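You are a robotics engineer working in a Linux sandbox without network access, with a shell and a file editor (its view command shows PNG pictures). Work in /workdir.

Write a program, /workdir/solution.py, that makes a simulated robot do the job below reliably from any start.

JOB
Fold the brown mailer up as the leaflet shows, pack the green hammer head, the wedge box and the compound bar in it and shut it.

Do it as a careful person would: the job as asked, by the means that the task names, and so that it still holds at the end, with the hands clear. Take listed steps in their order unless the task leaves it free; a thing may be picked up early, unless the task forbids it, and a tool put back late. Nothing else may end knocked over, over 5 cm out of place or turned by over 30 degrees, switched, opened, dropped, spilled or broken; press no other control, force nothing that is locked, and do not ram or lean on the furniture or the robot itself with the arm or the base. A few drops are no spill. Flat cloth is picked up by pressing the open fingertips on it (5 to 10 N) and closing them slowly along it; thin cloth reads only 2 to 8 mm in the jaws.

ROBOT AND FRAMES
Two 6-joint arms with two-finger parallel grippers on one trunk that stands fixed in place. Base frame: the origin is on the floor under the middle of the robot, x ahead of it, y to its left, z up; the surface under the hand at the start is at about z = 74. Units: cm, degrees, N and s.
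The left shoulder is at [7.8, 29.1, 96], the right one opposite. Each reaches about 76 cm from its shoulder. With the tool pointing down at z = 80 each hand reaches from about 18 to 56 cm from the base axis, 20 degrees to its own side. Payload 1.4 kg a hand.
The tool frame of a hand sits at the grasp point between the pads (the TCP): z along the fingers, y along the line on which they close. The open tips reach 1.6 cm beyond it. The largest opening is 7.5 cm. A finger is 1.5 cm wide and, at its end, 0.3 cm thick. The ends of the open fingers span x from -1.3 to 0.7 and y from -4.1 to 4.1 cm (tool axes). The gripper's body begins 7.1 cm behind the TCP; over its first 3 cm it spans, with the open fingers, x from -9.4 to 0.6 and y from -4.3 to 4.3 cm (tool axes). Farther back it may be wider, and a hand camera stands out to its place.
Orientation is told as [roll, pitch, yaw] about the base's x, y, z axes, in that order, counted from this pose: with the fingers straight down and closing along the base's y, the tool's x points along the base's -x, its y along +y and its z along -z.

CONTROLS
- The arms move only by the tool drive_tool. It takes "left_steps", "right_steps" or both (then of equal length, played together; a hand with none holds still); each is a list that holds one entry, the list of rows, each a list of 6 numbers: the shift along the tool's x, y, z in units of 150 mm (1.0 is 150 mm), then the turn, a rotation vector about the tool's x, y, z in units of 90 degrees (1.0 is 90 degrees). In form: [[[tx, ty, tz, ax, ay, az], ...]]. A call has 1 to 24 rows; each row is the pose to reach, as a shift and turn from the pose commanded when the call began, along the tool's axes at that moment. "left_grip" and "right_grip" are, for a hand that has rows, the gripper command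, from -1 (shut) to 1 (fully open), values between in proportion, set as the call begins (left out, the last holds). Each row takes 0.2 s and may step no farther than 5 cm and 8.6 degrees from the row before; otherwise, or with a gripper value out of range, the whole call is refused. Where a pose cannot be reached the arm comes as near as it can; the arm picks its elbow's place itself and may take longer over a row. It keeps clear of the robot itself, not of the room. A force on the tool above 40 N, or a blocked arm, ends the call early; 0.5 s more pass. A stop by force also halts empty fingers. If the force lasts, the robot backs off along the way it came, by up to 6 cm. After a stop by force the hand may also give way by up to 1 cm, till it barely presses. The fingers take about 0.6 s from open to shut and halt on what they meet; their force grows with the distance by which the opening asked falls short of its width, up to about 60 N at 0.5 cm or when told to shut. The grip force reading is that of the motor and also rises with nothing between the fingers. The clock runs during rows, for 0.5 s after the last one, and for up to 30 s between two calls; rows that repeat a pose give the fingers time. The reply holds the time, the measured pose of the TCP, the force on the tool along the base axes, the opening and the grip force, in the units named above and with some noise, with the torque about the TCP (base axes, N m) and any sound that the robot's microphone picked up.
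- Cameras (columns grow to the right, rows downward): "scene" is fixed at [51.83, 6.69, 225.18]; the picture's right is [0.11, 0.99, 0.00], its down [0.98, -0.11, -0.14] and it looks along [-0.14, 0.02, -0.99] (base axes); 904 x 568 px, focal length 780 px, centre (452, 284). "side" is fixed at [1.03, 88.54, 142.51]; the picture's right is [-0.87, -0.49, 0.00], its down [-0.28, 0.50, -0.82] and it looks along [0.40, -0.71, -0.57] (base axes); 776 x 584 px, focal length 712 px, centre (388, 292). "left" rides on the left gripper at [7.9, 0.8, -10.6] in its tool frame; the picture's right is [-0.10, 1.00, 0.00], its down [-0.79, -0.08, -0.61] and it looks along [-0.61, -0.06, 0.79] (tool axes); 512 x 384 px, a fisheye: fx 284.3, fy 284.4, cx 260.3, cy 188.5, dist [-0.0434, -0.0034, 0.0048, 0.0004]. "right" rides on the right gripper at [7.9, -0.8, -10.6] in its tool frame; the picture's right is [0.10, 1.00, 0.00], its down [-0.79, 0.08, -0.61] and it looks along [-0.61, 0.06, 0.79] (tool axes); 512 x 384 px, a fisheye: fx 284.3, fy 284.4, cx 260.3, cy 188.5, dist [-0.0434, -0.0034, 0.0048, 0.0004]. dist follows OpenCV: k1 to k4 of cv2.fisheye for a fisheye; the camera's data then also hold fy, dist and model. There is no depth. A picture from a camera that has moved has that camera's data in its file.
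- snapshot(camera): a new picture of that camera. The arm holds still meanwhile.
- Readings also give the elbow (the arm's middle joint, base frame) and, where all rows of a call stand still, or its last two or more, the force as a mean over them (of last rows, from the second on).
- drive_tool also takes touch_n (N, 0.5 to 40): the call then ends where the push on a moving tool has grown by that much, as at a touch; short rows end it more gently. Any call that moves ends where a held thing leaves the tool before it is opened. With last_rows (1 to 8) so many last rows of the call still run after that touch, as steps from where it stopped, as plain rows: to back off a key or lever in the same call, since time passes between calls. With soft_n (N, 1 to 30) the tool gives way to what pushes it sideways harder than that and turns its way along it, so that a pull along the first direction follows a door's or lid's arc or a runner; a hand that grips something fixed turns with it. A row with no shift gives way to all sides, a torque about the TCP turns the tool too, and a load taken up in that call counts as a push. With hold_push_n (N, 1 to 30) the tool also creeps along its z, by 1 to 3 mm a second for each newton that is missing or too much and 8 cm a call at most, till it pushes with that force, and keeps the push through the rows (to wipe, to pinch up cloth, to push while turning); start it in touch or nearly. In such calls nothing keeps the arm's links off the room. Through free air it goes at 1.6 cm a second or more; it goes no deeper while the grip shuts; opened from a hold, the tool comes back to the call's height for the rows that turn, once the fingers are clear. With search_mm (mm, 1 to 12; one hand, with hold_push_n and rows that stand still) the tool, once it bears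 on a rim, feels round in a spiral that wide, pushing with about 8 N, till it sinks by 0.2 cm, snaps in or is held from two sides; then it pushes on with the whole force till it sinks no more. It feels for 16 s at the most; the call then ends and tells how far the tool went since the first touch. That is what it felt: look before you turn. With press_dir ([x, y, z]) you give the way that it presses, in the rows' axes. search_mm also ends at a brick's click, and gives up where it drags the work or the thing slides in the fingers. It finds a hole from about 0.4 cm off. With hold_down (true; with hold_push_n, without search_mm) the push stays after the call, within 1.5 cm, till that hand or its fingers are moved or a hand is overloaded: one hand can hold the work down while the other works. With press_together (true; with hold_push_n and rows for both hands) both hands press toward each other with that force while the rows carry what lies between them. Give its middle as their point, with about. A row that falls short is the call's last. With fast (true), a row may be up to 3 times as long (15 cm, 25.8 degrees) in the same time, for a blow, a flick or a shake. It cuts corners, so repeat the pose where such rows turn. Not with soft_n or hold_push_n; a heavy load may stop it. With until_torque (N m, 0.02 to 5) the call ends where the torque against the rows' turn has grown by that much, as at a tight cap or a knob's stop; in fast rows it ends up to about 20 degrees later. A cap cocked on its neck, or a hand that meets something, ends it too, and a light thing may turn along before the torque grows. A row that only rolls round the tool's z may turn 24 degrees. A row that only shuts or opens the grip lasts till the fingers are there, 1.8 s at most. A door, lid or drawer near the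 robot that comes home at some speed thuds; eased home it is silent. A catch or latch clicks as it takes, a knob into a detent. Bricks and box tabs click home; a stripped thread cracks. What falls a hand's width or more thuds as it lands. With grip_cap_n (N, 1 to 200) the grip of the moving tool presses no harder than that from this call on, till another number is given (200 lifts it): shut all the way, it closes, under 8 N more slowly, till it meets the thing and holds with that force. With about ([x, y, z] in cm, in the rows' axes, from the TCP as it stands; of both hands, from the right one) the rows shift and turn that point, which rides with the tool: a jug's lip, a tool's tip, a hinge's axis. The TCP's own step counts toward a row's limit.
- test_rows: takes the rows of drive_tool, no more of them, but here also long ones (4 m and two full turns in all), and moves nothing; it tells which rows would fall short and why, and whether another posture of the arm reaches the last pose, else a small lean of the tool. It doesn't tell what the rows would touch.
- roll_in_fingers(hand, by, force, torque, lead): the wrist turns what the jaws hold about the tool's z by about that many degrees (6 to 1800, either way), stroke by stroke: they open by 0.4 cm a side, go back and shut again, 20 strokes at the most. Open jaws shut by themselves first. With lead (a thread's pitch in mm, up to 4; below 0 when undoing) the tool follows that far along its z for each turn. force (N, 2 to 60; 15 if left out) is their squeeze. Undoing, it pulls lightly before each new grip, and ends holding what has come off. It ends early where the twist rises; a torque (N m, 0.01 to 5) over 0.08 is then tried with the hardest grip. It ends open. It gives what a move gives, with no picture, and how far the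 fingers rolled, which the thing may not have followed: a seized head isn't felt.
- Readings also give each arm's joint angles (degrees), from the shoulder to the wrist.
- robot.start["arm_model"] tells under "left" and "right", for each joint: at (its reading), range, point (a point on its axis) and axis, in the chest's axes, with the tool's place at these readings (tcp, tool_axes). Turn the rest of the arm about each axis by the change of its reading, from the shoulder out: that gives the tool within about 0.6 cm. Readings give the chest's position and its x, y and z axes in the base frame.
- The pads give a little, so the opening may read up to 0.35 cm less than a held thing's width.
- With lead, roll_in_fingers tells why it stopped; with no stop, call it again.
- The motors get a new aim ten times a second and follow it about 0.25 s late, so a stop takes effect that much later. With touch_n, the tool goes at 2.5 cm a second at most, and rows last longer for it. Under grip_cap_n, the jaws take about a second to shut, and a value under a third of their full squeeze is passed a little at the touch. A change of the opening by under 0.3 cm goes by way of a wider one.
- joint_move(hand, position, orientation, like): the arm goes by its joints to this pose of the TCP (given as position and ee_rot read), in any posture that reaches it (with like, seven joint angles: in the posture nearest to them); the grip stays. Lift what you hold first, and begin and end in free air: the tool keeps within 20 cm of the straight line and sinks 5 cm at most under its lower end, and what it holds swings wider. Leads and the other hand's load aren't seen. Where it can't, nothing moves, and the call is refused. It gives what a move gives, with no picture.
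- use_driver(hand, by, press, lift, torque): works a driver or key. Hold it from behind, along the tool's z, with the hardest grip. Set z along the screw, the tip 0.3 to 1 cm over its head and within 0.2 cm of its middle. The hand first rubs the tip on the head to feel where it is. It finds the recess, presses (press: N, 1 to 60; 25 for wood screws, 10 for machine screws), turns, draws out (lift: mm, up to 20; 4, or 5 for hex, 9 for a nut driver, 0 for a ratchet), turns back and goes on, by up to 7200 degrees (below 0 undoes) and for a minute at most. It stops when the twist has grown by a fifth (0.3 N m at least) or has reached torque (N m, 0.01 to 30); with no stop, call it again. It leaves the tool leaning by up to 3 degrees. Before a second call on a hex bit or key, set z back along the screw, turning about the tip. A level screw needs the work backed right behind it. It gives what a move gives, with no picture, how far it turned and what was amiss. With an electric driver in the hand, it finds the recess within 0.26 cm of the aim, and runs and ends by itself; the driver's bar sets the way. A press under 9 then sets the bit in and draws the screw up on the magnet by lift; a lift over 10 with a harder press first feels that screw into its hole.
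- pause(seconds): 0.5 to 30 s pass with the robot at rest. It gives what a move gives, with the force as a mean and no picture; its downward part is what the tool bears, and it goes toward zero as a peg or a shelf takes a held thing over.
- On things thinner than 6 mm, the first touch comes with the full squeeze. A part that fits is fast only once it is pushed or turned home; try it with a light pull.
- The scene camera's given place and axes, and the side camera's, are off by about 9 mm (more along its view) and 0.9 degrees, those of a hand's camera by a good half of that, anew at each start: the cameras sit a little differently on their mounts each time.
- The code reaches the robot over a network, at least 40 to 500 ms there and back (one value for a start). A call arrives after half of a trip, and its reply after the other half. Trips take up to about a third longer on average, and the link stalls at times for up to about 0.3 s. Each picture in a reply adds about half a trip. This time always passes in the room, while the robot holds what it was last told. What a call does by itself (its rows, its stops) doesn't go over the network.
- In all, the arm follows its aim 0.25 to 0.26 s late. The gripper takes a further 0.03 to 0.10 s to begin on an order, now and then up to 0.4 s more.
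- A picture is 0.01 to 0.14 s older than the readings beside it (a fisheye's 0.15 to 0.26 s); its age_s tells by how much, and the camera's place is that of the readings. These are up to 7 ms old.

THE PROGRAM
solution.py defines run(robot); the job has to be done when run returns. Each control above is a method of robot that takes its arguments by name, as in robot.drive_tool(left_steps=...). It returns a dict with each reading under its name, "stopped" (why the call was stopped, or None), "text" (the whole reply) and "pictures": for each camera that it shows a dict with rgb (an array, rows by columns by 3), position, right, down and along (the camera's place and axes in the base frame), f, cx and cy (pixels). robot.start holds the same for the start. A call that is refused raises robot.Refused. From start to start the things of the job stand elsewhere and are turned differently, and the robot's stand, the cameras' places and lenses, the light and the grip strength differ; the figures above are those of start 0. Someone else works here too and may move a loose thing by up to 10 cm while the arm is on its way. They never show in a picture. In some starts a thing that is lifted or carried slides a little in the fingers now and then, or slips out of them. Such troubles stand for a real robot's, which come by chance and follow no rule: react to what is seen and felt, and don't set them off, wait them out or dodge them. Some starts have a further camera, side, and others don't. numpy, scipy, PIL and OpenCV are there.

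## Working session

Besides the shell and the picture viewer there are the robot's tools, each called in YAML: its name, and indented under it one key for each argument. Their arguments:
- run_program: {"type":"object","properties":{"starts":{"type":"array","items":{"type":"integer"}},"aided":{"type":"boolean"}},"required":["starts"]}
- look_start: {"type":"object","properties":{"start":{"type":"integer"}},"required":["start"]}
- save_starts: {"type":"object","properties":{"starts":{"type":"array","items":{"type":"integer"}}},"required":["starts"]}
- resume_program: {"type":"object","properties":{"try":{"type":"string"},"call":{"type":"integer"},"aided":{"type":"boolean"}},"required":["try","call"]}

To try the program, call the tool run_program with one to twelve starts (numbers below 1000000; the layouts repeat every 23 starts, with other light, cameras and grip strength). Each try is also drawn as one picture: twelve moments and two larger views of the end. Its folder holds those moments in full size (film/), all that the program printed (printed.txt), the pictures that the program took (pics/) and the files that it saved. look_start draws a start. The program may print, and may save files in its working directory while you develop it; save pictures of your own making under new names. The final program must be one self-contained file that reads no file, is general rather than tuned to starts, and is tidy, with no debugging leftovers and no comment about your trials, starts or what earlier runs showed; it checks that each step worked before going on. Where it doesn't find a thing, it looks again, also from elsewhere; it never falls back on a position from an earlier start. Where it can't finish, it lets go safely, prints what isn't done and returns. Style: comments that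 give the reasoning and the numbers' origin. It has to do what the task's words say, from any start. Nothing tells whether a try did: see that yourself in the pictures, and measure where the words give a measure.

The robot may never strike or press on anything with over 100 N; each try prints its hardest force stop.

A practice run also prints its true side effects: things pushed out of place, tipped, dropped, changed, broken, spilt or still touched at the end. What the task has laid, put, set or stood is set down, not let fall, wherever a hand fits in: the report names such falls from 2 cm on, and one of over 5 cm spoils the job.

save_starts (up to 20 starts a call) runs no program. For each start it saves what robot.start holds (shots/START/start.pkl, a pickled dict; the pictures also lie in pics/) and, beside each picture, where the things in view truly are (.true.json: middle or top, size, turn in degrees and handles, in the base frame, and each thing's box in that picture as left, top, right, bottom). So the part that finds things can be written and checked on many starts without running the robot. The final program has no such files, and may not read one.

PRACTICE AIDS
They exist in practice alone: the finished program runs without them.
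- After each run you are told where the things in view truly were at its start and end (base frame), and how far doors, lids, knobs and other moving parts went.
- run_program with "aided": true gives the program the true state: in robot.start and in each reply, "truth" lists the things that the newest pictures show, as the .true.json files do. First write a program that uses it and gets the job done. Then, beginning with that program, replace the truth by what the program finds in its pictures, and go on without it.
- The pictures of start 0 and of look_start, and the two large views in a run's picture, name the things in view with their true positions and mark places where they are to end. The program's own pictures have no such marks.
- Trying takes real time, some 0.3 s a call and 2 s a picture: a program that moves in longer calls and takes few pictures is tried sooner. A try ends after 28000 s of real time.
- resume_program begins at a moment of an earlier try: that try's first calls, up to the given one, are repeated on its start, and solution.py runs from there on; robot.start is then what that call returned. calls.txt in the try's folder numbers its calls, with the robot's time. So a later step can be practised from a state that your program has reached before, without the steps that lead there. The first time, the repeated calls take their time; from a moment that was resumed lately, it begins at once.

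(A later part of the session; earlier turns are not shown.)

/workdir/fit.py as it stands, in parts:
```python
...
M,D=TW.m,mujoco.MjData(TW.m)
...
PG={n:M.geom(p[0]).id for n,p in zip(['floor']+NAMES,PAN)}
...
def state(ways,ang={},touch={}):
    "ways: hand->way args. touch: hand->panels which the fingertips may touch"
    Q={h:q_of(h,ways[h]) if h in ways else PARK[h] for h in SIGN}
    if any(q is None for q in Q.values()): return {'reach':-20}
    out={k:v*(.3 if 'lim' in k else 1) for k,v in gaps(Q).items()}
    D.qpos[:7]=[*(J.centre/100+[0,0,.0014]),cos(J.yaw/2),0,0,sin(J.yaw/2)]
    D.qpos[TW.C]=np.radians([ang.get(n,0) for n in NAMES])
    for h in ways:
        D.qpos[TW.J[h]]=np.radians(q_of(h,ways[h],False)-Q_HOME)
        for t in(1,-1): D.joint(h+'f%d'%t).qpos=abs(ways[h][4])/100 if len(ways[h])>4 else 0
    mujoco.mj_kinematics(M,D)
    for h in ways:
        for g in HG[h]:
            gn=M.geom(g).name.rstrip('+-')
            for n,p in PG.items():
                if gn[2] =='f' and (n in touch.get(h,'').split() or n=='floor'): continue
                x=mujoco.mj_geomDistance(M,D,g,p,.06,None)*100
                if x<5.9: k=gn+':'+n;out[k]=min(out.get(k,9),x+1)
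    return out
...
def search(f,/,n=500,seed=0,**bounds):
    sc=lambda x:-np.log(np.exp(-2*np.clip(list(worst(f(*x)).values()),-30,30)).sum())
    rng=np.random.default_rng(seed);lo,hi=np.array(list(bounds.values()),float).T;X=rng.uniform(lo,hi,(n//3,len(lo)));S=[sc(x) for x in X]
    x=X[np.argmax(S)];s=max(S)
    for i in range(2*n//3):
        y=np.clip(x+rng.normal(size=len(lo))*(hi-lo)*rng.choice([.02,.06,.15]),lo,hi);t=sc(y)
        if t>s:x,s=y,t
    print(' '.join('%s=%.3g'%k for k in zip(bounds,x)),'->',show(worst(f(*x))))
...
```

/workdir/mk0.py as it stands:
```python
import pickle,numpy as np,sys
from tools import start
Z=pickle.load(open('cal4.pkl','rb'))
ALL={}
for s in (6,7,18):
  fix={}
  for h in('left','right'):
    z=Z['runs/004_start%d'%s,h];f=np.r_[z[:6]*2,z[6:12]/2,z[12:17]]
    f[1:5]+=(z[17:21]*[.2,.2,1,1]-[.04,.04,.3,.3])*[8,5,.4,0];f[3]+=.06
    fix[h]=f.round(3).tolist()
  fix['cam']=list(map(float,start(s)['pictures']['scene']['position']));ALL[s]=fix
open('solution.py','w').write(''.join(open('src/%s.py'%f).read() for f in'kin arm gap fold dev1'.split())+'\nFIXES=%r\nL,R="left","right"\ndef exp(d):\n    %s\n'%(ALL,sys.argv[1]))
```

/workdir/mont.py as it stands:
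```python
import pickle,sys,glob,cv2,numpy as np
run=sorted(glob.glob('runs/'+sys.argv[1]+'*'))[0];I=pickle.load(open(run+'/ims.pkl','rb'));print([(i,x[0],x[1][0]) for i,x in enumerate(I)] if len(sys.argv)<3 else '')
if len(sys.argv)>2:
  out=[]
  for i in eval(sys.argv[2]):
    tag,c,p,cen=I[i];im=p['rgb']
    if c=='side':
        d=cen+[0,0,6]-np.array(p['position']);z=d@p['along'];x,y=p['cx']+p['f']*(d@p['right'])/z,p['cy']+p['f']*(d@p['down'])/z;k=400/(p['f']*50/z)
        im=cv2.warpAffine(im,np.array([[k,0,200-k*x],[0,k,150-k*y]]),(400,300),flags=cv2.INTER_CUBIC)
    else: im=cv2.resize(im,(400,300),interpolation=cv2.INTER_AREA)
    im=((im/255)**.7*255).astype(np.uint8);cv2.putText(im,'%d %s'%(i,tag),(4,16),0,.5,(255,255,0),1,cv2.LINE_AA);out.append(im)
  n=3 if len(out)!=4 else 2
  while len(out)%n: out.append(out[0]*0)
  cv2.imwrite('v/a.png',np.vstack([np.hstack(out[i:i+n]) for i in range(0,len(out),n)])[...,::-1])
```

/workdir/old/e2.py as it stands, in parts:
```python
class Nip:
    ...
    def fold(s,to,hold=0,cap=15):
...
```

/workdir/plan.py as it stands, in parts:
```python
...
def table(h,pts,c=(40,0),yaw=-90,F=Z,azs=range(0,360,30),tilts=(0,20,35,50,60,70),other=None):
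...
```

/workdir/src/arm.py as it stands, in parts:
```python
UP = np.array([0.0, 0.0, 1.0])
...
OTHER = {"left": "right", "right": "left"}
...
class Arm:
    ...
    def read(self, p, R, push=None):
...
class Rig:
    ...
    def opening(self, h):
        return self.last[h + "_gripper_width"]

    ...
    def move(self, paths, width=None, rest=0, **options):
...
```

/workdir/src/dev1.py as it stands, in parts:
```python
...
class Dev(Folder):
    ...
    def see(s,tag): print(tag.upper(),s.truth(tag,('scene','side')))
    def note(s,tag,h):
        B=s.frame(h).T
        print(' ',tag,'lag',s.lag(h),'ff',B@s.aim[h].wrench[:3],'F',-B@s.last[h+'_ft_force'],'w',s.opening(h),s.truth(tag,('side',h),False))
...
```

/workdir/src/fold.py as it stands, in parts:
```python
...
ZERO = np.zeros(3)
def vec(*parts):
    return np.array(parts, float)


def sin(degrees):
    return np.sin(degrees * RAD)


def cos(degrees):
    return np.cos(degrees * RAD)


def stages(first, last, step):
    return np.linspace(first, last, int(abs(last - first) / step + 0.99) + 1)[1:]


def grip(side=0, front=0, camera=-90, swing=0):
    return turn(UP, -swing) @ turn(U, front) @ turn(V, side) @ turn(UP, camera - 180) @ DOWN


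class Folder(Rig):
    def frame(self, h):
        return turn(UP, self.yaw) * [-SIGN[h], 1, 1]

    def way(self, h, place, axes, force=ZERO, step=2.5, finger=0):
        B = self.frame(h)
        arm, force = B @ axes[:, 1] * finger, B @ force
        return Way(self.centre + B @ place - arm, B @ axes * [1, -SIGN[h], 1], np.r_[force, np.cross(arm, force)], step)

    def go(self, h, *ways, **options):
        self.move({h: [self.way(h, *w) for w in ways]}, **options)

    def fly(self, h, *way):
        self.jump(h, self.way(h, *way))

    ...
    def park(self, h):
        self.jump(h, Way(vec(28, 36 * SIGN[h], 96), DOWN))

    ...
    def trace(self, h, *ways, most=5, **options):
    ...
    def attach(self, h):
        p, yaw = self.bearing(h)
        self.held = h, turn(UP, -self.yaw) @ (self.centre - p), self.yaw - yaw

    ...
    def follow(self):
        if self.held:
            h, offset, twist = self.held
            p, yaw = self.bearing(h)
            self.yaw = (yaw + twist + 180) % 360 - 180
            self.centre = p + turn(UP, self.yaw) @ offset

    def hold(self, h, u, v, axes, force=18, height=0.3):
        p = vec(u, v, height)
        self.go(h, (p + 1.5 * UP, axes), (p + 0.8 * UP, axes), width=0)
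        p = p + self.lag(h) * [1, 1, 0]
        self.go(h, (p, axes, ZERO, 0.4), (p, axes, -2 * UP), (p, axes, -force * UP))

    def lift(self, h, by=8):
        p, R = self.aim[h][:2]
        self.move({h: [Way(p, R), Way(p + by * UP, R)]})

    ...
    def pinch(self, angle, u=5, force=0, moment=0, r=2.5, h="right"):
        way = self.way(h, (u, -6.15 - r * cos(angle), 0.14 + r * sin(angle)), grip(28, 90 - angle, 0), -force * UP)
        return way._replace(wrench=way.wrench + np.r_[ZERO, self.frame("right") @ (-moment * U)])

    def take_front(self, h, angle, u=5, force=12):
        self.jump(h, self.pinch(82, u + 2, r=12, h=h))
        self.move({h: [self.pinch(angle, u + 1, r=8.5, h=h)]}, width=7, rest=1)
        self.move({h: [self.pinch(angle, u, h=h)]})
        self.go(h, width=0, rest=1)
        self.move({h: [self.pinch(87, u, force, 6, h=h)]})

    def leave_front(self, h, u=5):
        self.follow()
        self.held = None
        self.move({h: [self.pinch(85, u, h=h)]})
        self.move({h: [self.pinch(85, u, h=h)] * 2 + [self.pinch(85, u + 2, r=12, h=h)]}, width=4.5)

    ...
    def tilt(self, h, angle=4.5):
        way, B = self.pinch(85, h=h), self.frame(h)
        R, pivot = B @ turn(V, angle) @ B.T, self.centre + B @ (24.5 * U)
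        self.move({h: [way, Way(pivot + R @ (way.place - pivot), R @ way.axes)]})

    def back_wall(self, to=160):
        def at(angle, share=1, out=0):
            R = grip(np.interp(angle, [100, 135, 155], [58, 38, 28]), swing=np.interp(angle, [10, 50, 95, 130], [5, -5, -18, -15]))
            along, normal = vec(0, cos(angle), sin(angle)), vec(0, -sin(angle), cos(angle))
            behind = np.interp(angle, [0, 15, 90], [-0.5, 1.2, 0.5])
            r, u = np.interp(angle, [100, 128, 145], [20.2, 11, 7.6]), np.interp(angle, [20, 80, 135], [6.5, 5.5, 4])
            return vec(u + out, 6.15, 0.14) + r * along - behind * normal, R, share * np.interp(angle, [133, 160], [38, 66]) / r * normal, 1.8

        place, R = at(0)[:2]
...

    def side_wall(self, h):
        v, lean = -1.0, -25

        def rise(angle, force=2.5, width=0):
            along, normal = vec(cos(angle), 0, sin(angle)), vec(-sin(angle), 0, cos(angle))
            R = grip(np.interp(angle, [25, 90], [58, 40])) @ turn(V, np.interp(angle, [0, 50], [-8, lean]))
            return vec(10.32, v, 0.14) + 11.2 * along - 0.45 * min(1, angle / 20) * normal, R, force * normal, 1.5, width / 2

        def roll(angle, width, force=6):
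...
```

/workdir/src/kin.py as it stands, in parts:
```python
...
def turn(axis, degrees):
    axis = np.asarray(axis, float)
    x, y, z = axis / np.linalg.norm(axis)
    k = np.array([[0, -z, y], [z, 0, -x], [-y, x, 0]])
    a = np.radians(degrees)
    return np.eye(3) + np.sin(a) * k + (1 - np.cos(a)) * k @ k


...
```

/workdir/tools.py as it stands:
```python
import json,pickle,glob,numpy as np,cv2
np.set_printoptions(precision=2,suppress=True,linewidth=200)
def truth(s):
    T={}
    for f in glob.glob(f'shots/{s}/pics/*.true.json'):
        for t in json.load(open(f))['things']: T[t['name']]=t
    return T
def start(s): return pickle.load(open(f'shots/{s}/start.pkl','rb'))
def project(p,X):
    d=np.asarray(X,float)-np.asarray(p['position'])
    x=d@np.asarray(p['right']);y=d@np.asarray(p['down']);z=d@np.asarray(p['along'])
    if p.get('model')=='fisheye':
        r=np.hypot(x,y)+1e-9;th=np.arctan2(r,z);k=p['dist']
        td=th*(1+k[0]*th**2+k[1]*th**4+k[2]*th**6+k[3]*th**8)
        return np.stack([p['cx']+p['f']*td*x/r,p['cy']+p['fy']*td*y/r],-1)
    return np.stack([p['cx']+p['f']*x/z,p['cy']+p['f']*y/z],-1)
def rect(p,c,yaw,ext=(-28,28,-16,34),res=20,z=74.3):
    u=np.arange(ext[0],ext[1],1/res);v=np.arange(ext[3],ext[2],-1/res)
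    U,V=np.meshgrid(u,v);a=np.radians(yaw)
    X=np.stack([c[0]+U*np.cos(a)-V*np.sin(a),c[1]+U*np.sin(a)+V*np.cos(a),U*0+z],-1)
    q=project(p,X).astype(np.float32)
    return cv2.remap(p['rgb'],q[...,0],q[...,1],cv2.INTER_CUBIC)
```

```bash
cd /workdir && head -8 runs/029_start18/printed.txt | cut -c1-170; python3 mont.py 029 | cut -c1-1200; python3 mont.py 029 "[8,9,30,32,34,62]"
```

```text
  under lag [-0.5 -0.3 -0.3] ff [0. 0. 0.] F [-0.9 -4.   1.1] w 0.0 t85 (37.4 -3 -108 5) fw=83 low=2
LEFT t89 (37.4 -3.1 -108 1) bw=2 fw=68 l=2
  hooked lag [-0.7 -0.3  0.9] ff [ 0.  -1.1  1.5] F [-1.6 -6.7  2.4] w 0.0 t99 (37.5 -2.9 -106 0) bw=27 l=11 low=0
  up lag [-0.2  0.1  0.3] ff [ 0.  -1.9  0.3] F [ 1.1 -6.7  0.6] w 0.0 t103 (37.6 -2.8 -106 0) bw=78 l=9
DOWN t106 (37.6 -2.8 -106 0) bw=48 l=3
  over lag [-0.1  1.2 -0.8] ff [ -2.1  -0.9 -12.2] F [ -3.3   0.7 -14. ] w 0.0 t129 (37.1 -2.6 -106 0) bw=148 fw=43 l=26 lbe=-25 rbe=-25
BACK WALL t140 (37.1 -2.7 -106 0) bw=85 fw=53 l=12 lbe=-10
CARRIED t150 (41.4 0.3 -91 0) bw=80 fw=84
[(0, 'under', 's'), (1, 'under', 'r'), (2, 'left', 's'), (3, 'hooked', 's'), (4, 'hooked', 'r'), (5, 'up', 's'), (6, 'up', 'r'), (7, 'down', 's'), (8, 'over', 's'), (9, 'over', 'r'), (10, 'back wall', 's'), (11, 'carried', 's'), (12, 'end', 's'), (13, 'held', 's'), (14, 'ear', 's'), (15, 'ear', 'r'), (16, 'eared', 's'), (17, 'eared', 'r'), (18, 'ear', 's'), (19, 'ear', 'r'), (20, 'eared', 's'), (21, 'eared', 'r'), (22, 'under', 's'), (23, 'under', 'r'), (24, 'hooked', 's'), (25, 'hooked', 'r'), (26, 'up', 's'), (27, 'up', 'r'), (28, 'level', 's'), (29, 'level', 'r'), (30, 'down', 's'), (31, 'down', 'r'), (32, 'shut', 's'), (33, 'shut', 'r'), (34, 'side wall', 's'), (35, 'held', 's'), (36, 'ear', 's'), (37, 'ear', 'l'), (38, 'eared', 's'), (39, 'eared',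 'l'), (40, 'ear', 's'), (41, 'ear', 'l'), (42, 'eared', 's'), (43, 'eared', 'l'), (44, 'under', 's'), (45, 'under', 'l'), (46, 'hooked', 's'), (47, 'hooked', 'l'), (48, 'up', 's'), (49, 'up', 'l'), (50, 'level', 's'), (51, 'level', 'l'), (52, 'down', 's'), (53, 'down', 'l'), (54, 'shut', 's'), (55, 'shut', 'l'), (56, 'side wall', 's'), (57, 'tray', 's')]
Traceback (most recent call last):
  File "/workdir/mont.py", line 6, in <module>
    tag,c,p,cen=I[i];im=p['rgb']
                ~^^^
IndexError: list index out of range
```

View /workdir/v/a.png

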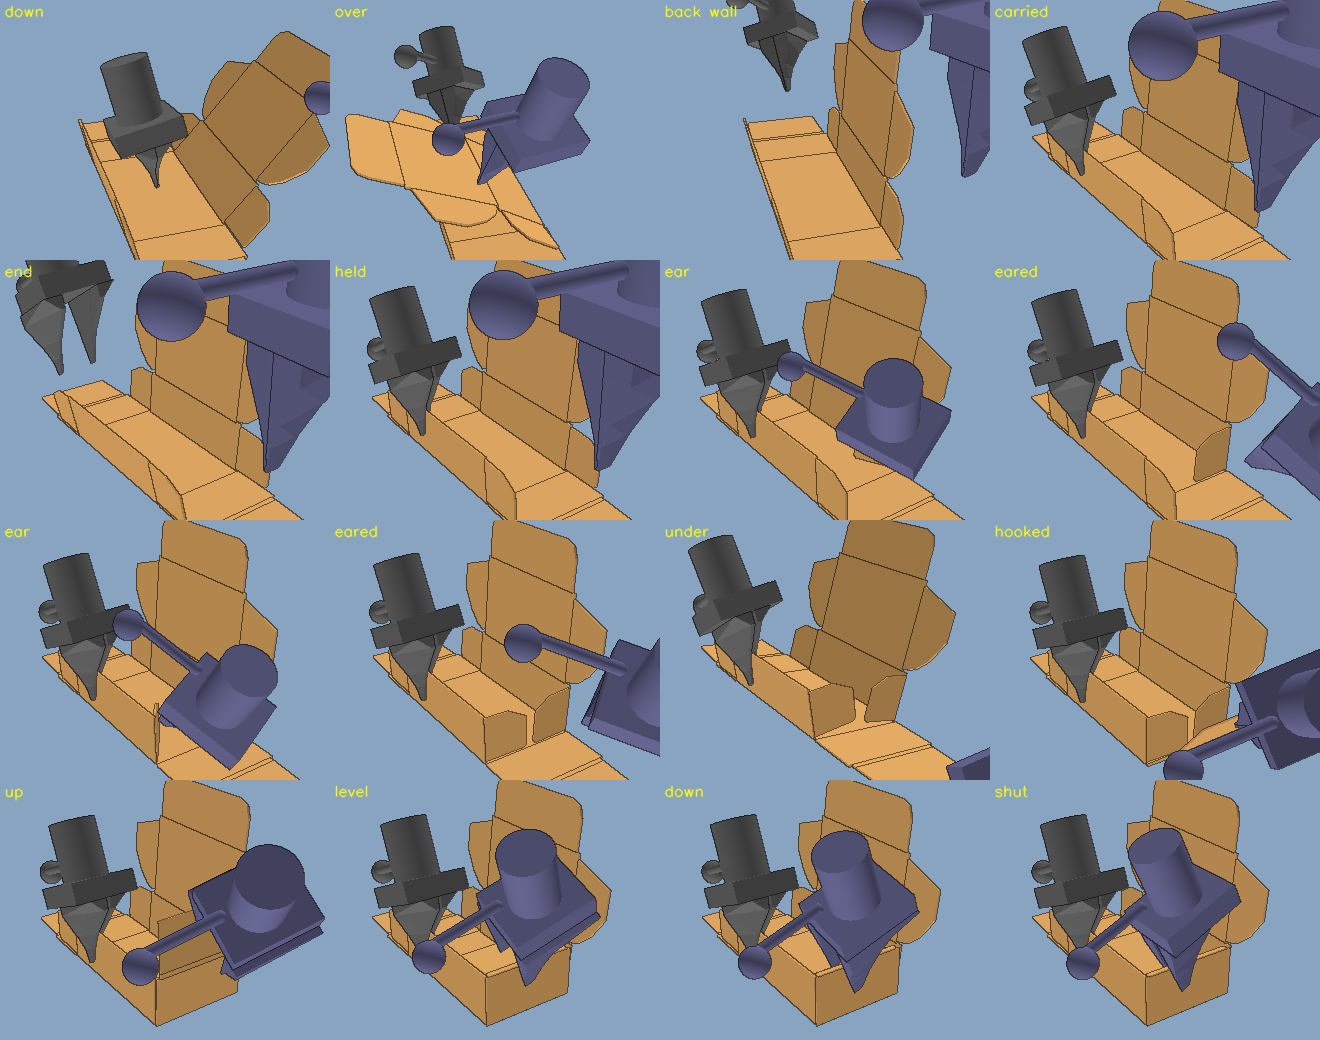

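```bash
cd /workdir && python3 - <<'E'
s=open('src/fold.py').read()
i=s.index('    def back_wall');j=s.index('    def side_wall(')
s=s[:i]+'''    def behind(self, angle, r=20.2, share=1, out=0):
        R = grip(np.interp(angle, [100, 135, 155], [58, 38, 25]), swing=np.interp(angle, [10, 50, 95, 130], [5, -5, -18, -15]))
        along, normal = vec(0, cos(angle), sin(angle)), vec(0, -sin(angle), cos(angle))
        gap = np.interp(angle, [0, 15, 90, 150], [-0.5, 1.2, 0.5, 0.2])
        place = vec(np.interp(angle, [20, 80, 120], [6.5, 5.5, 4]) + out, 6.15, 0.14) + r * along - gap * normal
        return place, R, share * np.interp(angle, [133, 160], [38, 66]) / r * normal, 1.8

    def back_wall(self):
        at = self.behind
        place, R = at(0)[:2]
        self.fly("right", place + (8, 0, 8), R)
        self.tilt("left", 6)
        self.go("right", (place + (6, 0, 1.2), R), (place + (5, 0, 0), R, ZERO, 0.6), (place, R, ZERO, 1), width=0)
        self.note("under", "right")
        self.leave_front("left")
        self.see("left")
        steep = grip(12, 12, 0)
        self.fly("left", (1, -0.5, 12), steep)
        self.go("left", width=0, rest=1)
        self.hold("left", 1, 0.5, steep)
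        self.go("right", at(8, share=0.5), *[at(a) for a in stages(8, 82, 10)])
        self.note("up", "right")
        self.go("right", at(70, share=0.6), at(58, share=0.3), at(46, share=0))
        self.see("down")

    def crease_back(self, to=160):
        at = self.behind
        flat = grip(34, 5, -150)
        self.lift("left", 9)
        self.fly("left", (16, -0.5, 10), flat)
        self.hold("left", 15, -0.5, flat, 20)
        self.go("right", at(58, share=0.3), at(70, share=0.6), at(85), at(100), at(112, 17), at(120, 13))
        self.trace("right", at(122, 10), at(118, 8, 0.8), at(114, 6.5, 0.7), at(112, 5.3, 0.6), at(112, 5.3, 0.6))
        self.note("slid", "right")
        self.trace("right", *[at(a, 5.3) for a in stages(112, to, 10)], at(to, 5.3))
        self.note("over", "right")
        self.go("right", at(145, 5.3, 0.6), at(128, 5.3, 0.5), at(112, 5.3, 0.3), at(100, 5.5, 0.1), at(80, 6, 0), at(80, 6, 0, 14))
        self.see("off")
        self.park("right")
        self.lift("left", 9)
        self.see("back wall")

    def ear(self, h, end, to=147):
        def at(angle, force=2):
            along, normal = vec(cos(angle), -end * sin(angle), 0), vec(-sin(angle), -end * cos(angle), 0)
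            leans = [(52, -10, -140), (38, 2, -155), (22, 24, -163)] if end > 0 else [(25, 18, -150), (33, 18, -148), (35, 4, -157)]
            R = grip(*[np.interp(angle, [-10, 55, 125], column) for column in zip(*leans)])
            z = np.interp(angle, [-30, 0, 147], [3.5, 2.5, 1.6]) if end > 0 else 2.8
            return vec(10, 6.15 * end, z) + 4.3 * along - 0.55 * normal, R, force * normal, 1.5

        first = at(-65 if end > 0 else -35, 0)
        self.fly(h, first[0] + (9, 0, 6), first[1])
        self.go(h, (first[0] + (6, 0, 2), first[1]), first, at(-35, 0), at(-15, 0), width=0)
        self.note("ear0", h)
        self.trace(h, *[at(a) for a in stages(0, to, 15)], at(to), most=4)
        self.note("ear", h)
        self.go(h, at(125, 1), at(100, 0), ((15, 0, 6), at(55)[1]), ((20, 0, 9), at(55)[1]))
        self.follow()
        self.note("eared", h)

'''+s[j:]
open('src/fold.py','w').write(s)
E
python3 mk0.py "d.park(L);d.park(R);d.take_front(L,76,force=0)
    d.back_wall();d.crease_back();d.park(L);d.take_front(L,66,force=0);d.carry(L,(41,1),-90);d.leave_front(L);d.see('end');d.take_front(L,70);d.attach(L);d.ear(R,1)" && python3 dry.py c=37,-3 yaw=-110 fr=.7 M=.018 set=fw:68 | cut -c1-220 | tail -n +9
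python3 mk0.py "d.fly(L,(1,.5,4),grip(12,12,0));d.fly(R,*d.behind(46)[:2])
    d.crease_back();d.park(L);d.see('parked');d.robot.pause(seconds=10);d.see('waited');d.take_front(L,66,force=0);d.see('taken');d.carry(L,(41,1),-90);d.leave_front(L);d.see('end');d.side(R);d.see('tray')"
```

```text
  slid lag [ 0.1 -0.2 -0.2] ff [ 0.1 -2.3 -3.3] F [ 0.2 -0.9 -3.8] w -0.09 t44 (37.3 -2.3 -109 0) bw=104
        L f0:floor=18/0 L f0:low=21/21 R f0:bw=5/3 R f0:lid=4/0 R f0:tf=3/0 R f1:tf=1/0 lbe:low=1/0 lfe:low=2/0 | 
  over lag [-0.1 -0.  -0.8] ff [ -2.8  -3.3 -15.7] F [ -6.2  -2.9 -19.9] w -0.09 t48 (37 -2.1 -111 0) bw=147 fw=67 lbe=-4 rbe=-4 rlw=-3
        L f0:low=22/21 R cam:rlw=9/0 R f0:bw=19/19 floor:lbe=58/58 floor:rbe=58/58 lbe:low=20/20 rbe:row=19/19 | 
OFF t52 (37 -2.2 -111 0) bw=85 fw=64 l=0 lbe=-1 rbe=-0
        L f0:low=23/20 R cam:rlw=1/0 R f0:bw=19/0 floor:lbe=58/0 floor:rbe=58/0 lbe:low=20/0 rbe:row=19/0 | 
BACK WALL t56 (37 -2.2 -111 0) bw=78
        L f0:low=21/0 | 
CARRIED t64 (41.4 0.3 -91 1) bw=82 fw=83
        L f0:fw=86/30 | 
END t67 (41.9 0.1 -92 0) bw=84 fw=71
        L f0:fw=79/0 | 
  ear0 lag [0.1 0.  0. ] ff [0. 0. 0.] F [-0.1 -3.2  0.7] w -0.09 t77 (41.6 -0.1 -93 0) bw=82 fw=87
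        L f0:fw=85/68 | 
  ear lag [-5.4 -4.6 -1.4] ff [-4.7  1.7 -1.6] F [-17.9  -0.9  -3.7] w -0.09 t86 (43.6 5.1 -74 2) bw=101 low=2 rbe=38 rlw=2 row=-5
        L arm10:tf=1/0 L f0:fw=102/51 L f1:fw=8/8 R f0:rbe=8/0 R f1:rbe=11/4 R f2:rbe=11/7 R plate:rlw=18/14 rbe:row=12/4 | arm=1.0 hand=2.0
  eared lag [-0.1 -0.   0.1] ff [0. 0. 0.] F [0.1 1.2 0.4] w -0.09 t88 (41 3.2 -89 0) bw=83 fw=90 low=0 rbe=12 rlw=-4 row=0
        L arm10:tf=1/0 L f0:fw=88/85 L f1:fw=3/0 R f0:rbe=4/0 R f1:rbe=4/0 R f2:rbe=7/0 R plate:rlw=14/0 rbe:row=6/0 | arm=3.0
real 24 s
```

```bash
cd /workdir && python3 - <<'E'
s=open('fit.py').read()
s=s.replace('''            for n,p in PG.items():''','''            if gn[2:4] not in('f0',): out[gn+':table']=min(out.get(gn+':table',9),mujoco.mj_geomDistance(M,D,g,M.geom('table').id,.06,None)*100+.7)
            for n,p in PG.items():''')
open('fit.py','w').write(s)
E
cat > t.py <<'E'
from fit import *
import sys
if sys.argv[1]=='a':
  place((41,0),-90)
  hold=((5,-6.3,2.6),grip(28,3,0))
  def ear(angles):
    def f(s,fr,c):
        for a in angles:
          for bw,l in((82,0),(93,3)):
            al,n=vec(cos(a),-sin(a),0),vec(-sin(a),-cos(a),0);R_=grip(s,fr,c)
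            o=state({R:(vec(10,6.15,1.7)+4.3*al-.55*n,R_,2.5*n),L:hold},dict(fw=87,bw=bw,l=l,rbe=a),{R:'rbe row',L:'fw'})
            o['shank']=min((R_@vec(x,y,z))@-n for x,y,z in[(.6,1.1,-4),(.6,-1.1,-4),(-4.3,0,-4)])+2.2
            yield o
    print(angles,end=' ');search(f,n=300,s=(10,65),fr=(-35,35),c=(-175,-80))
  for a in((-55,),(-20,0),(20,40),(60,80),(100,120),(135,150)): ear(a)
else:
  place((37,-3),-108)
  hold=((15,-.5,.3),grip(34,5,-150),-20*UP)
  def bw(A):
    def f(s,fr,c,u):
        for a,r in A:
            al,n=vec(0,cos(a),sin(a)),vec(0,-sin(a),cos(a));R_=grip(s,fr,c)
            o=state({R:(vec(u,6.15,.14)+r*al-.4*n,R_,(40 if a<140 else 70)/r*n),L:hold},dict(fw=50,bw=a,rbe=min(0,(136-a)*3)),{R:'bw l',L:'low'})
            yield o
    print(A,end=' ');search(f,n=300,s=(10,70),fr=(-45,35),c=(-175,20),u=(3,7))
  for A in([(100,12),(112,5.3)],[(115,5.3),(130,5.3)],[(130,5.3),(145,5.3)],[(145,5.3),(162,5.3)],[(120,5.3),(135,5.3),(150,5.3),(162,5.3)]): bw(A)
E
python3 t.py a > v/o1 & python3 t.py b; wait; cat v/o1
```

```text
[(100, 12), (112, 5.3)] s=34.4 fr=-40.2 c=-30.9 u=3.4 -> L f2:liw=1.0 L f0:lwt=1.3 L f1:table=1.5 L f1:lwt=1.5
[(115, 5.3), (130, 5.3)] s=13.8 fr=-23.5 c=-24.3 u=3.05 -> L f2:liw=1.0 L f0:lwt=1.3 L f1:table=1.5 L f1:lwt=1.5
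[(130, 5.3), (145, 5.3)] s=10 fr=-14.4 c=-40.3 u=3.03 -> L f0:lbe=1.0 L f2:liw=1.0 L f0:lwt=1.3 L f1:table=1.5
[(145, 5.3), (162, 5.3)] s=10 fr=-2.1 c=-16.7 u=3.02 -> L f0:lbe=1.0 L f2:liw=1.0 L f0:lwt=1.3 L f1:table=1.5
[(120, 5.3), (135, 5.3), (150, 5.3), (162, 5.3)] s=10 fr=-19.4 c=-26.2 u=3 -> L f0:lbe=1.0 L f0:llw=1.0 L f2:liw=1.0 L f0:lwt=1.3
(-55,) s=16.3 fr=-6.73 c=-80 -> shank=0.4 L f0:lfe=1.0 R stalk:rlw=1.7 limr=2.1
(-20, 0) s=41.3 fr=-15.3 c=-80 -> L f0:lfe=1.0 shank=1.2 L f2:lfe=2.9 L f3:lfe=3.2
(20, 40) s=48.4 fr=-12.8 c=-82.9 -> L f0:lfe=1.0 L f2:lfe=2.9 shank=3.0 R f1:table=3.2
(60, 80) s=28.5 fr=19.8 c=-154 -> L f0:lfe=1.0 shank=2.6 R plate:rlw=2.8 L f2:lfe=2.9
(100, 120) s=60.1 fr=6.26 c=-96 -> L f0:lfe=1.0 R plate:rlw=1.4 R f1:bw=2.2 R f0:bw=2.4
(135, 150) s=32.5 fr=30.9 c=-167 -> R f1:bw=1.0 L f0:lfe=1.0 R plate:rlw=1.6 R arm10:rlw=1.9
```

```bash
cd /workdir && python3 - <<'E'
s=open('src/fold.py').read()
s=s.replace('''class Folder(Rig):''','''def blend(x, table):
    values = np.array(list(table.values()), float)
    return np.apply_along_axis(lambda column: np.interp(x, list(table), column), 0, values)


class Folder(Rig):''')
s=s.replace('''R = grip(np.interp(angle, [100, 135, 155], [58, 38, 25]), swing=np.interp(angle, [10, 50, 95, 130], [5, -5, -18, -15]))''','''R = grip(*blend(angle, {10: (58, 0, -90, 5), 50: (58, 0, -90, -5), 90: (58, 0, -85, -18), 112: (38, -25, -45, -8), 130: (15, -22, -28, 0), 155: (10, -8, -25, 0)}))''')
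i=s.index('            leans = [(52');j=s.index("        self.fly(h, first[0] + (9")
s=s[:i]+'''            leans = {0: (42, -15, -90), 35: (42, -3, -115), 70: (30, 16, -148), 130: (26, 26, -163)} if end > 0 else {-10: (25, 18, -150), 55: (33, 18, -148), 125: (35, 4, -157)}
            z = blend(angle, {-15: 1.3, 50: 1.9, 147: 1.6}) if end > 0 else 2.8
            return vec(10, 6.15 * end, z) + 4.3 * along - 0.55 * normal, grip(*blend(angle, leans)), force * normal, 1.5

        first = at(-50 if end > 0 else -35, 0)
'''+s[j:]
open('src/fold.py','w').write(s)
E
python3 mk0.py "d.park(L);d.park(R);d.take_front(L,76,force=0)
    d.back_wall();d.crease_back();d.park(L);d.take_front(L,66,force=0);d.carry(L,(41,1),-90);d.leave_front(L);d.see('end');d.take_front(L,70);d.attach(L);d.ear(R,1)" && python3 dry.py c=37,-3 yaw=-110 fr=.7 M=.018 set=fw:68 | cut -c1-220 | tail -n +9
python3 mk0.py "d.fly(L,(1,.5,4),grip(12,12,0));d.fly(R,*d.behind(46)[:2])
    d.crease_back(158);d.park(L);d.see('parked');d.robot.pause(seconds=10);d.see('waited');d.take_front(L,66,force=0);d.see('taken');d.carry(L,(41,1),-90);d.leave_front(L);d.see('end');d.side(R);d.see('tray')"
```

```text
  slid lag [ 0.1 -0.1 -0.2] ff [-0.1 -2.4 -3.2] F [-0.7 -0.7 -3.6] w -0.09 t44 (37.3 -2.3 -109 0) bw=104 l=0
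        L f0:floor=18/0 L f0:low=21/21 R f0:bw=5/4 R f0:lid=5/0 R f0:tf=3/0 R f1:tf=1/0 lbe:low=1/0 lfe:low=1/0 | 
  over lag [ 0.  0. -1.] ff [ -0.5  -1.7 -15.7] F [ -0.9  -2.6 -20.2] w -0.08 t48 (37.3 -2.3 -109 0) bw=147 fw=68 lbe=-4 rbe=-4
        L f0:low=21/20 R f0:bw=17/17 floor:lbe=60/60 floor:rbe=60/60 lbe:low=20/20 rbe:row=20/20 | 
OFF t53 (37.3 -2.3 -109 0) bw=82 fw=64 lbe=-1 rbe=-1
        L f0:low=24/20 R f0:bw=17/0 floor:lbe=60/0 floor:rbe=60/0 lbe:low=20/0 rbe:row=20/0 | 
BACK WALL t56 (37.3 -2.3 -109 0) bw=78
        L f0:low=20/0 | 
CARRIED t65 (41.4 0.4 -91 1) bw=82 fw=83
        L f0:fw=98/70 | 
END t67 (41.9 0.2 -92 0) bw=84 fw=71
        L f0:fw=80/0 | 
FAIL ValueError('out of reach right [ 51.1 -22.5  82.4]') [('ear', 485), ('fly', 288), ('jump', 172), ('read', 124)]
FAIL t73 (41.8 0.1 -92 0) bw=83 fw=87
        L f0:fw=73/67 | 
real 18 s
```

```bash
cd /workdir && python3 - <<'E'
s=open('src/fold.py').read()
s=s.replace('leans = {0: (42, -15, -90),','leans = {-40: (38, -4, -90), 0: (42, -12, -90),')
s=s.replace('self.fly(h, first[0] + (9, 0, 6), first[1])','self.fly(h, first[0] + (9, -2, 6), first[1])')
open('src/fold.py','w').write(s)
E
python3 mk0.py "d.park(L);d.park(R);d.take_front(L,70);d.attach(L);d.ear(R,1)" && for b in 84 93; do python3 dry.py c=41,0 yaw=-90 fr=.7 M=.018 set=fw:68,bw:$b,rbe:-25 | cut -c1-220; done
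python3 mk0.py "d.fly(L,(1,.5,4),grip(12,12,0));d.fly(R,*d.behind(46)[:2])
    d.crease_back(158);d.park(L);d.see('parked');d.robot.pause(seconds=10);d.see('waited');d.take_front(L,66,force=0);d.see('taken');d.carry(L,(40,1),-90);d.leave_front(L);d.see('end');d.side(R);d.see('tray')"
```

```text
  ear0 lag [ 0.  -0.2 -0.1] ff [0. 0. 0.] F [ 0.5  3.2 -0.3] w -0.09 t14 (40.8 -0.1 -91 0) bw=85 fw=87 rbe=-15
        L f0:fw=78/68 R f0:rbe=1/0 | 
  ear lag [ 0.1  0.  -0.1] ff [-2.6  1.1 -1.5] F [-2.9  2.4 -1.7] w -0.09 t22 (40.3 0.1 -91 0) rbe=146
        L f0:fw=103/63 R f0:rbe=4/2 | 
  eared lag [-0.   0.   0.1] ff [0. 0. 0.] F [0.5 0.7 0.6] w -0.09 t25 (40.3 0.1 -91 0) rbe=88
        L f0:fw=71/62 R f0:rbe=2/0 | 
real 7 s
  ear0 lag [ 0.  -0.1 -0.1] ff [0. 0. 0.] F [ 0.4  3.1 -0.3] w -0.09 t14 (40.8 -0.1 -91 0) bw=94 fw=87 rbe=-18
        L f0:fw=82/63 R f0:rbe=1/0 | 
  ear lag [ 0.1  0.1 -0. ] ff [-2.6  1.5 -1.8] F [-2.8  2.5 -1.7] w -0.09 t22 (40.2 0.1 -91 0) rbe=146
        L f0:fw=109/62 R f0:rbe=6/2 R f1:rbe=1/0 R plate:rlw=1/0 floor:rbe=4/0 rbe:row=5/0 | 
  eared lag [-0.   0.   0.1] ff [0. 0. 0.] F [0.5 0.7 0.6] w -0.09 t25 (40.2 0.1 -91 0) rbe=88
        L f0:fw=69/67 R f0:rbe=2/0 | 
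real 8 s
```

resume_program:
  try: "027_start18"
  call: 80
  aided: true

```text
start 18: the program ran to its end; ended at 265 s after 139 calls; force stops 0; side effects: none; picture: runs/030_start18/film.png
truly, at the start (base frame, cm): brown mailer middle [37.3, -3.6, 74.1], turned -98.0 degrees; green hammer head middle [37.7, 41.1, 75.1], turned 177.0 degrees; brown mailer inside top [37.7, -3.7, 74.3], turned -98.0 degrees; wedge box middle [49.4, -35.2, 74.9], turned -61.0 degrees; compound bar middle [31.2, -35.1, 74.9], turned -4.0 degrees; brown mailer left front ear middle [29.7, 10.3, 74.1], turned to -0.0 degrees (shut 90.0, open 0.0); brown mailer left outer wall middle [39.1, 10.0, 74.1], turned to 0.0 degrees (shut 90.0, open 0.0); brown mailer left wall top middle [39.6, 13.6, 74.1], turned to 0.0 degrees (shut 90.0, open 0.0); brown mailer front wall middle [27.9, -2.3, 74.1], turned to 0.0 degrees (shut 90.0, open 0.0); brown mailer left inner wall middle [40.1, 17.2, 74.1], turned to 0.0 degrees (shut 90.0, open 0.0); brown mailer left back ear middle [48.3, 7.8, 74.1], turned to 0.0 degrees (shut 90.0, open 0.0); brown mailer back wall middle [46.7, -4.9, 74.1], turned to -0.0 degrees (shut 90.0, open 0.0); brown mailer right front ear middle [26.3, -15.0, 74.1], turned to -0.0 degrees (shut 90.0, open 0.0); brown mailer right outer wall middle [35.4, -17.2, 74.1], turned to 0.0 degrees (shut 90.0, open 0.0); brown mailer left lid wing middle [57.6, 5.4, 74.1], turned to 0.0 degrees (shut 90.0, open 0.0); brown mailer lid middle [56.0, -6.2, 74.1], turned to -0.0 degrees (shut 90.0, open 0.0)
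truly, at the end (base frame, cm): brown mailer middle [39.6, 0.9, 74.1], turned -90.0 degrees; green hammer head middle [37.7, 41.1, 75.1], turned 177.0 degrees; brown mailer inside top [40.0, 0.9, 74.3], turned -90.0 degrees; wedge box middle [49.4, -35.2, 74.9], turned -61.0 degrees; compound bar middle [31.2, -35.1, 74.9], turned -4.0 degrees; brown mailer left inner wall middle [39.7, 21.9, 74.3], turned to 0.4 degrees (shut 90.0, open 0.0); brown mailer right inner wall middle [39.5, -12.6, 82.1], turned to 55.6 degrees (shut 90.0, open 0.0); brown mailer left front ear middle [32.3, 13.7, 77.1], turned to 0.0 degrees (shut 90.0, open 0.0); brown mailer right wall top middle [39.5, -14.4, 79.1], turned to 26.7 degrees (shut 90.0, open 0.0); brown mailer left wall top middle [39.7, 18.3, 74.2], turned to 0.6 degrees (shut 90.0, open 0.0); brown mailer left lid wing middle [49.1, 12.6, 86.5], turned to 1.0 degrees (shut 90.0, open 0.0); brown mailer right front ear middle [34.8, -9.3, 78.1], turned to 84.2 degrees (shut 90.0, open 0.0); brown mailer left outer wall middle [39.7, 14.6, 74.2], turned to 0.6 degrees (shut 90.0, open 0.0); brown mailer right outer wall middle [39.5, -11.9, 76.5], turned to 43.5 degrees (shut 90.0, open 0.0); brown mailer right lid wing middle [49.0, -10.8, 86.5], turned to 0.0 degrees (shut 90.0, open 0.0); brown mailer left back ear middle [46.7, 13.6, 77.2], turned to -1.8 degrees (shut 90.0, open 0.0)
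truly, parts that move: brown mailer left front ear turns from 90 (shut) to 0 (open) degrees: -0 at the start, -0 to -0 on the way, 0 at the end; brown mailer left outer wall turns from 90 (shut) to 0 (open) degrees: 0 at the start, -0.1 to 2 on the way, 0.6 at the end; brown mailer left wall top turns from 90 (shut) to 0 (open) degrees: 0 at the start, 0 to 0.7 on the way, 0.6 at the end; brown mailer front wall turns from 90 (shut) to 0 (open) degrees: 0 at the start, 0 to 88.5 on the way, 68.7 at the end; brown mailer left inner wall turns from 90 (shut) to 0 (open) degrees: 0 at the start, 0 to 0.5 on the way, 0.4 at the end; brown mailer left back ear turns from 90 (shut) to 0 (open) degrees: 0 at the start, -13.2 to 0.9 on the way, -1.8 at the end; brown mailer back wall turns from 90 (shut) to 0 (open) degrees: -0 at the start, -0 to 142.8 on the way, 74.7 at the end; brown mailer right front ear turns from 90 (shut) to 0 (open) degrees: -0 at the start, -0 to 152.9 on the way, 84.2 at the end
  slid lag [ 0.  -0.5  0.4] ff [-0.  -0.9 -1.7] F [ 1.3 -2.3 -0.6] w 0.01 t126 (37.4 -2.4 -105 0) bw=111 fw=68
  over lag [-0.3 -0.  -0.8] ff [ -2.1  -1.2 -12.2] F [ -1.   -2.  -16.5] w 0.01 t133 (36.5 -2.2 -108 0) bw=143 lbe=-13 rbe=-13
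OFF t138 (36.5 -2.2 -108 0) lbe=-2 rbe=-2
BACK WALL t143 (36.4 -2.2 -108 0) bw=79
PARKED t146 (36.4 -2.2 -108 0) 
WAITED t146 (36.4 -2.2 -108 0) 
TAKEN t165 (36.5 -2.5 -108 0) bw=77 fw=86
CARRIED t168 (40.1 0.2 -91 0) fw=84
END t172 (40.2 0.1 -91 0) bw=75 fw=68
HELD t180 (40.3 0.1 -91 0) bw=73 fw=86
  ear0 lag [ 0.1 -0.2 -0.2] ff [0. 0. 0.] F [-0.2  5.2 -1.2] w 0.01 t185 (40.3 0.1 -91 0) rbe=3
  ear lag [-0.1 -0.4 -0.3] ff [-1.2  1.  -0.8] F [ 0.3  0.3 -0.1] w 0.01 t199 (40.3 0.1 -91 0) rbe=141
  eared lag [0.  0.  0.4] ff [0. 0. 0.] F [-0.1 -0.4  1.3] w 0.01 t202 (40.3 0.1 -91 0) rbe=78
  ear0 lag [ 0.  -0.  -0.2] ff [0. 0. 0.] F [ 0.7  1.  -1.7] w 0.01 t208 (40.3 0.1 -91 0) 
  ear lag [-0.   0.2  0.3] ff [-0.8 -1.   0.2] F [-0.4  1.  -1.6] w 0.01 t220 (40.3 0.1 -91 0) rfe=152
  eared lag [ 0.2 -0.   0.4] ff [0. 0. 0.] F [0.1 1.4 1.3] w 0.01 t223 (40.3 0.1 -91 0) rfe=84
  under lag [-0.2  0.2  0.2] ff [0. 0. 0.] F [-2.1 -3.7  2.8] w 0.01 t230 (39.9 0.2 -91 4) fw=82 low=2
  hooked lag [ 0.2 -0.3 -0.6] ff [-1.8  0.   1.8] F [-2.2 -0.8  2. ] w 0.01 t234 (39.6 1 -90 0) fw=88 riw=7 row=40 rwt=8
  up lag [ 0.4  0.3 -0.1] ff [-2.5  0.   0. ] F [-1.4 -4.5  1.9] w 5.5 t237 (39.6 1 -90 0) rbe=88 rfe=89 row=86 rwt=6
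  level lag [-0.8  0.2  0.4] ff [ 1.6  0.9 -4.7] F [-0.9  1.9 -5.5] w 5.51 t245 (39.6 1 -90 0) rbe=95 riw=71 row=90 rwt=42
  down lag [ 0.3  0.3 -0.2] ff [ 1.5  0.1 -4.7] F [-1.4  3.  -8.8] w 4.66 t250 (39.6 1 -90 0) rbe=89 riw=94 row=89 rwt=34
  shut lag [ 1.4  0.3 -1.2] ff [-0.  0. -3.] F [ -2.6   2.5 -11.9] w 3.74 t253 (39.6 0.9 -90 0) riw=107 rwt=28
SIDE WALL t256 (39.6 0.9 -90 0) bw=75 rbe=78 rfe=86 riw=58 row=50
TRAY t264 (39.6 0.9 -90 0) riw=56 row=44
```

```bash
cd /workdir && head -6 runs/030_start18/printed.txt | cut -c1-170
```

```text
  slid lag [ 0.  -0.5  0.4] ff [-0.  -0.9 -1.7] F [ 1.3 -2.3 -0.6] w 0.01 t126 (37.4 -2.4 -105 0) bw=111 fw=68
  over lag [-0.3 -0.  -0.8] ff [ -2.1  -1.2 -12.2] F [ -1.   -2.  -16.5] w 0.01 t133 (36.5 -2.2 -108 0) bw=143 lbe=-13 rbe=-13
OFF t138 (36.5 -2.2 -108 0) lbe=-2 rbe=-2
BACK WALL t143 (36.4 -2.2 -108 0) bw=79
PARKED t146 (36.4 -2.2 -108 0) 
WAITED t146 (36.4 -2.2 -108 0) 
```

```bash
cd /workdir && python3 - <<'E'
s=open('src/fold.py').read()
i=s.index('    def side_wall(')
s=s[:i]+'''    def on_side(self, wall, roll=0, width=5.5, share=1):
        def along(angle):
            return vec(cos(angle), 0, sin(angle))

        total = wall + roll
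        top = min(90, max(roll / 2, 1.5 * roll - 60))
        gap = blend(total, {0: 0, 20: 0.45, 90: 0.45, 180: 0.2})
        place = vec(10.32, -1, 0.14) + 6.7 * along(wall) + 0.68 * along(wall + top) + 3.7 * along(total) - gap * along(total + 90)
        side, pitch, force, push = blend(total, {0: (58, 8, 2.5, 90), 25: (58, 16, 2.5, 115), 50: (51, 25, 2.5, 140), 90: (40, 25, 2.5, 180), 105: (37, 25, 6, 200),
                                                 150: (28, 25, 6, 240), 180: (22, 25, 6, 262), 225: (10, 25, 7, 275), 270: (0, 25, 3, 270)})
        return place, grip(side) @ turn(V, -pitch), share * force * along(push), 1.3, width / 2

    def raise_side(self, h):
        at, holder = self.on_side, OTHER[h]
        R = at(0)[1]
        self.fly(h, (27, -1, 7), R)
        self.tilt(holder)
        self.go(h, ((27, -1, 2.2), R), ((26, -1, 1.1), R, ZERO, 0.5), ((22.5, -1, 1.1), R, ZERO, 1), width=0)
        self.note("under", h)
        self.move({holder: [self.pinch(87, 5, 12, 6, h=holder)]})
        self.follow()
        self.go(h, *[at(a, width=0) for a in stages(0, 45, 9)])
        self.go(h, *[at(a) for a in stages(50, 90, 10)], width=5.5)
        self.note("up", h)
        self.trace(h, *[at(90, a) for a in stages(0, 95, 16)])
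        self.note("level", h)

    def lock_side(self, h):
        at = self.on_side
        self.trace(h, *[at(90, a, 4.6) for a in stages(95, 130, 9)], width=4.6)
        self.note("down", h)
        self.go(h, at(90, 150, 2.9), at(90, 180, 1), width=0, grip_cap_n=25, rest=2)
        self.note("shut", h)
        self.go(h, width=0, grip_cap_n=200, rest=2)
        self.note("hard", h)
        self.go(h, width=self.opening(h) + 2, rest=1)
        self.go(h, ((10.5, -1, 10), at(90, 170)[1]))
        self.see("side wall")

    def on_ears(self, z, force=0):
        return vec(8.5, 0, z), grip(42, 0, 180, -10), -force * UP, 1

    def first_side(self, h):
        at, holder = self.on_side, OTHER[h]
        self.go(h, at(88, 60, share=0.5), at(70, 50, share=0.2), at(50, 42, share=0), at(42, 38, share=0))
        self.leave_front(holder)
        self.see("backed")
        self.park(holder)
        self.fly(holder, *self.on_ears(11))
        self.go(holder, self.on_ears(8.5), width=7.5, rest=1)
        self.go(holder, self.on_ears(6.8, 2), self.on_ears(6.8, 12))
        self.note("on ears", holder)
        self.go(h, at(55, 45, share=0.2), at(70, 48, share=0.4), at(82, 50, share=0.5))
        self.note("again", h)
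        self.go(holder, self.on_ears(6.2, 14), self.on_ears(5.6, 14), width=3)
        self.note("drawn", holder)
        self.trace(h, at(88, 60), at(90, 72), at(90, 82))
        self.note("caught", h)
        self.go(holder, self.on_ears(5.9, 10), width=4.4)
        self.note("eased", holder)
        self.lock_side(h)
        self.go(holder, self.on_ears(6), self.on_ears(11))
        self.park(holder)

    def ears(self, h):
        self.take_front(OTHER[h], 70)
        self.see("held")
        self.attach(OTHER[h])
        self.ear(h, 1)
        self.ear(h, -1)

    def sides(self):
        self.ears("left")
        self.park("left")
        self.leave_front("right")
        self.park("right")
        self.ears("right")
        self.sides2()

    def sides2(self):
        self.raise_side("right")
        self.first_side("right")
        self.take_front("right", 85)
        self.see("held")
        self.attach("right")
        self.raise_side("left")
        self.lock_side("left")
        self.park("left")
        self.leave_front("right")
        self.park("right")
'''
open('src/fold.py','w').write(s)
E
python3 mk0.py "d.park(L);d.park(R);d.take_front(L,70);d.attach(L);d.sides2()" && python3 dry.py c=40,0 yaw=-90 fr=.7 M=.018 set=fw:68,bw:73,rbe:77,lbe:77,rfe:84,lfe:84 sl=2:14 view=-50,30,45 | cut -c1-250 | sed -n 5,26p
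```

```text
  level lag [-0.4 -0.6 -0.5] ff [-2.4 -2.5 -6.7] F [-5.8 -1.5 -8.9] w 5.5 t24 (39.1 0.8 -90 0) rbe=97 riw=54 row=90 rwt=42
        L f0:fw=69/60 R f0:riw=9/9 rbe:riw=30/28 rbe:rwt=7/5 rfe:row=6/5 | 
BACKED t30 (39.9 0.9 -91 0) bw=71 fw=71 rbe=80 riw=21 row=43 rwt=18
        L f0:fw=71/0 R f0:riw=9/0 rbe:riw=28/0 rbe:rwt=5/0 rfe:row=5/0 | 
  on ears lag [-0.1 -0.7 -0.2] ff [  0.   0. -12.] F [ -0.   -0.5 -12.3] w 7.49 t36 (39.9 0.9 -91 0) fw=76
        L f0:lbe=4/4 L f0:lfe=7/6 L f1:lbe=3/3 | 
  again lag [-0.3  0.3  0.4] ff [-2.2  0.  -2.1] F [-3.   1.  -0.7] w 5.5 t38 (39.9 0.9 -91 0) lbe=75 rbe=86 riw=28 row=82 rwt=26
        L f0:lbe=4/4 L f0:lfe=6/6 L f1:lbe=3/3 R f0:riw=2/1 | 
  drawn lag [-0.1 -0.7 -0.5] ff [  0.   0. -14.] F [ -0.8   1.8 -16.5] w 3.0 t39 (39.9 0.9 -91 0) bw=92 fw=71 l=-2 lbe=71 rbe=89 rlw=-3
        L f0:lbe=7/7 L f0:lfe=6/0 L f1:lbe=9/9 L plate:llw=1/1 R f0:riw=2/2 lid:riw=1/1 rbe:row=1/0 riw:rlw=3/3 | 
  caught lag [-0.5  0.3  0.2] ff [-2.8 -0.1 -4.7] F [-5.   1.3 -5.2] w 5.49 t41 (39.9 0.9 -91 0) rfe=97 riw=47 row=90 rwt=43
        L f0:lbe=7/6 L f1:lbe=10/10 L plate:llw=1/0 R f0:riw=5/5 lid:riw=2/1 rbe:row=6/6 rfe:riw=2/2 rfe:rwt=4/4 riw:rlw=5/2 rlw:rwt=3/3 | 
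  eased lag [ 0.  -0.1 -0.3] ff [  0.   0. -10.] F [ -1.    1.  -11.6] w 4.38 t42 (39.9 0.9 -91 0) l=-0 lbe=75 rlw=-0
        L f0:lbe=6/4 L f0:lfe=1/1 L f1:lbe=10/8 R f0:riw=5/5 rbe:row=6/4 rfe:riw=3/3 rfe:rwt=4/4 riw:rlw=3/1 rlw:rwt=2/1 | 
  down lag [ 0.7 -0.1 -0.4] ff [ -1.5   2.  -11.1] F [ -2.4   3.1 -11.7] w 4.61 t45 (39.9 0.9 -91 0) rfe=93 riw=93 rwt=30
        L f0:lbe=4/4 L f0:lfe=1/1 L f1:lbe=8/8 R f0:riw=10/9 R f0:row=2/0 rbe:row=7/2 rfe:riw=75/72 rfe:rwt=59/59 riw:rlw=1/1 rlw:rwt=2/1 | 
  shut lag [ 0.1 -0.2 -0.8] ff [-0. -0. -3.] F [-1.4  3.  -7.9] w 1.19 t46 (39.9 0.9 -91 0) riw=138 rwt=33
        L f0:lbe=4/4 L f1:lbe=8/8 R f0:riw=22/21 R f0:row=26/24 rbe:riw=17/15 rbe:row=1/1 rfe:riw=210/209 rfe:row=10/0 rfe:rwt=188/188 riw:rlw=2/2 rlw:rwt=2/2 | 
  hard lag [-0.1 -0.2 -0.7] ff [-0. -0. -3.] F [-1.2  1.9 -7.6] w 0.81 t47 (39.9 0.9 -91 0) rfe=91 rwt=38
        L f0:lbe=4/4 L f0:lfe=1/1 L f1:lbe=8/8 R f0:riw=39/20 R f0:row=44/22 rbe:riw=74/36 rbe:row=21/21 rfe:riw=216/144 rfe:row=2/2 rfe:rwt=298/281 riw:rlw=3/0 rlw:rwt=2/0 | 
SIDE WALL t49 (39.9 -0.1 -91 17) bw=90 lbe=77 low=16 rfe=89 riw=116 rwt=25
        L f0:lbe=6/4 L f0:lfe=3/0 L f1:lbe=10/7 R f0:riw=37/15 R f0:row=39/12 lbe:low=5/3 rbe:riw=71/0 rbe:row=3/0 rfe:riw=194/128 rfe:row=11/10 rfe:rwt=301/117 riw:rlw=2/0 rlw:rwt=1/0 | 
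```

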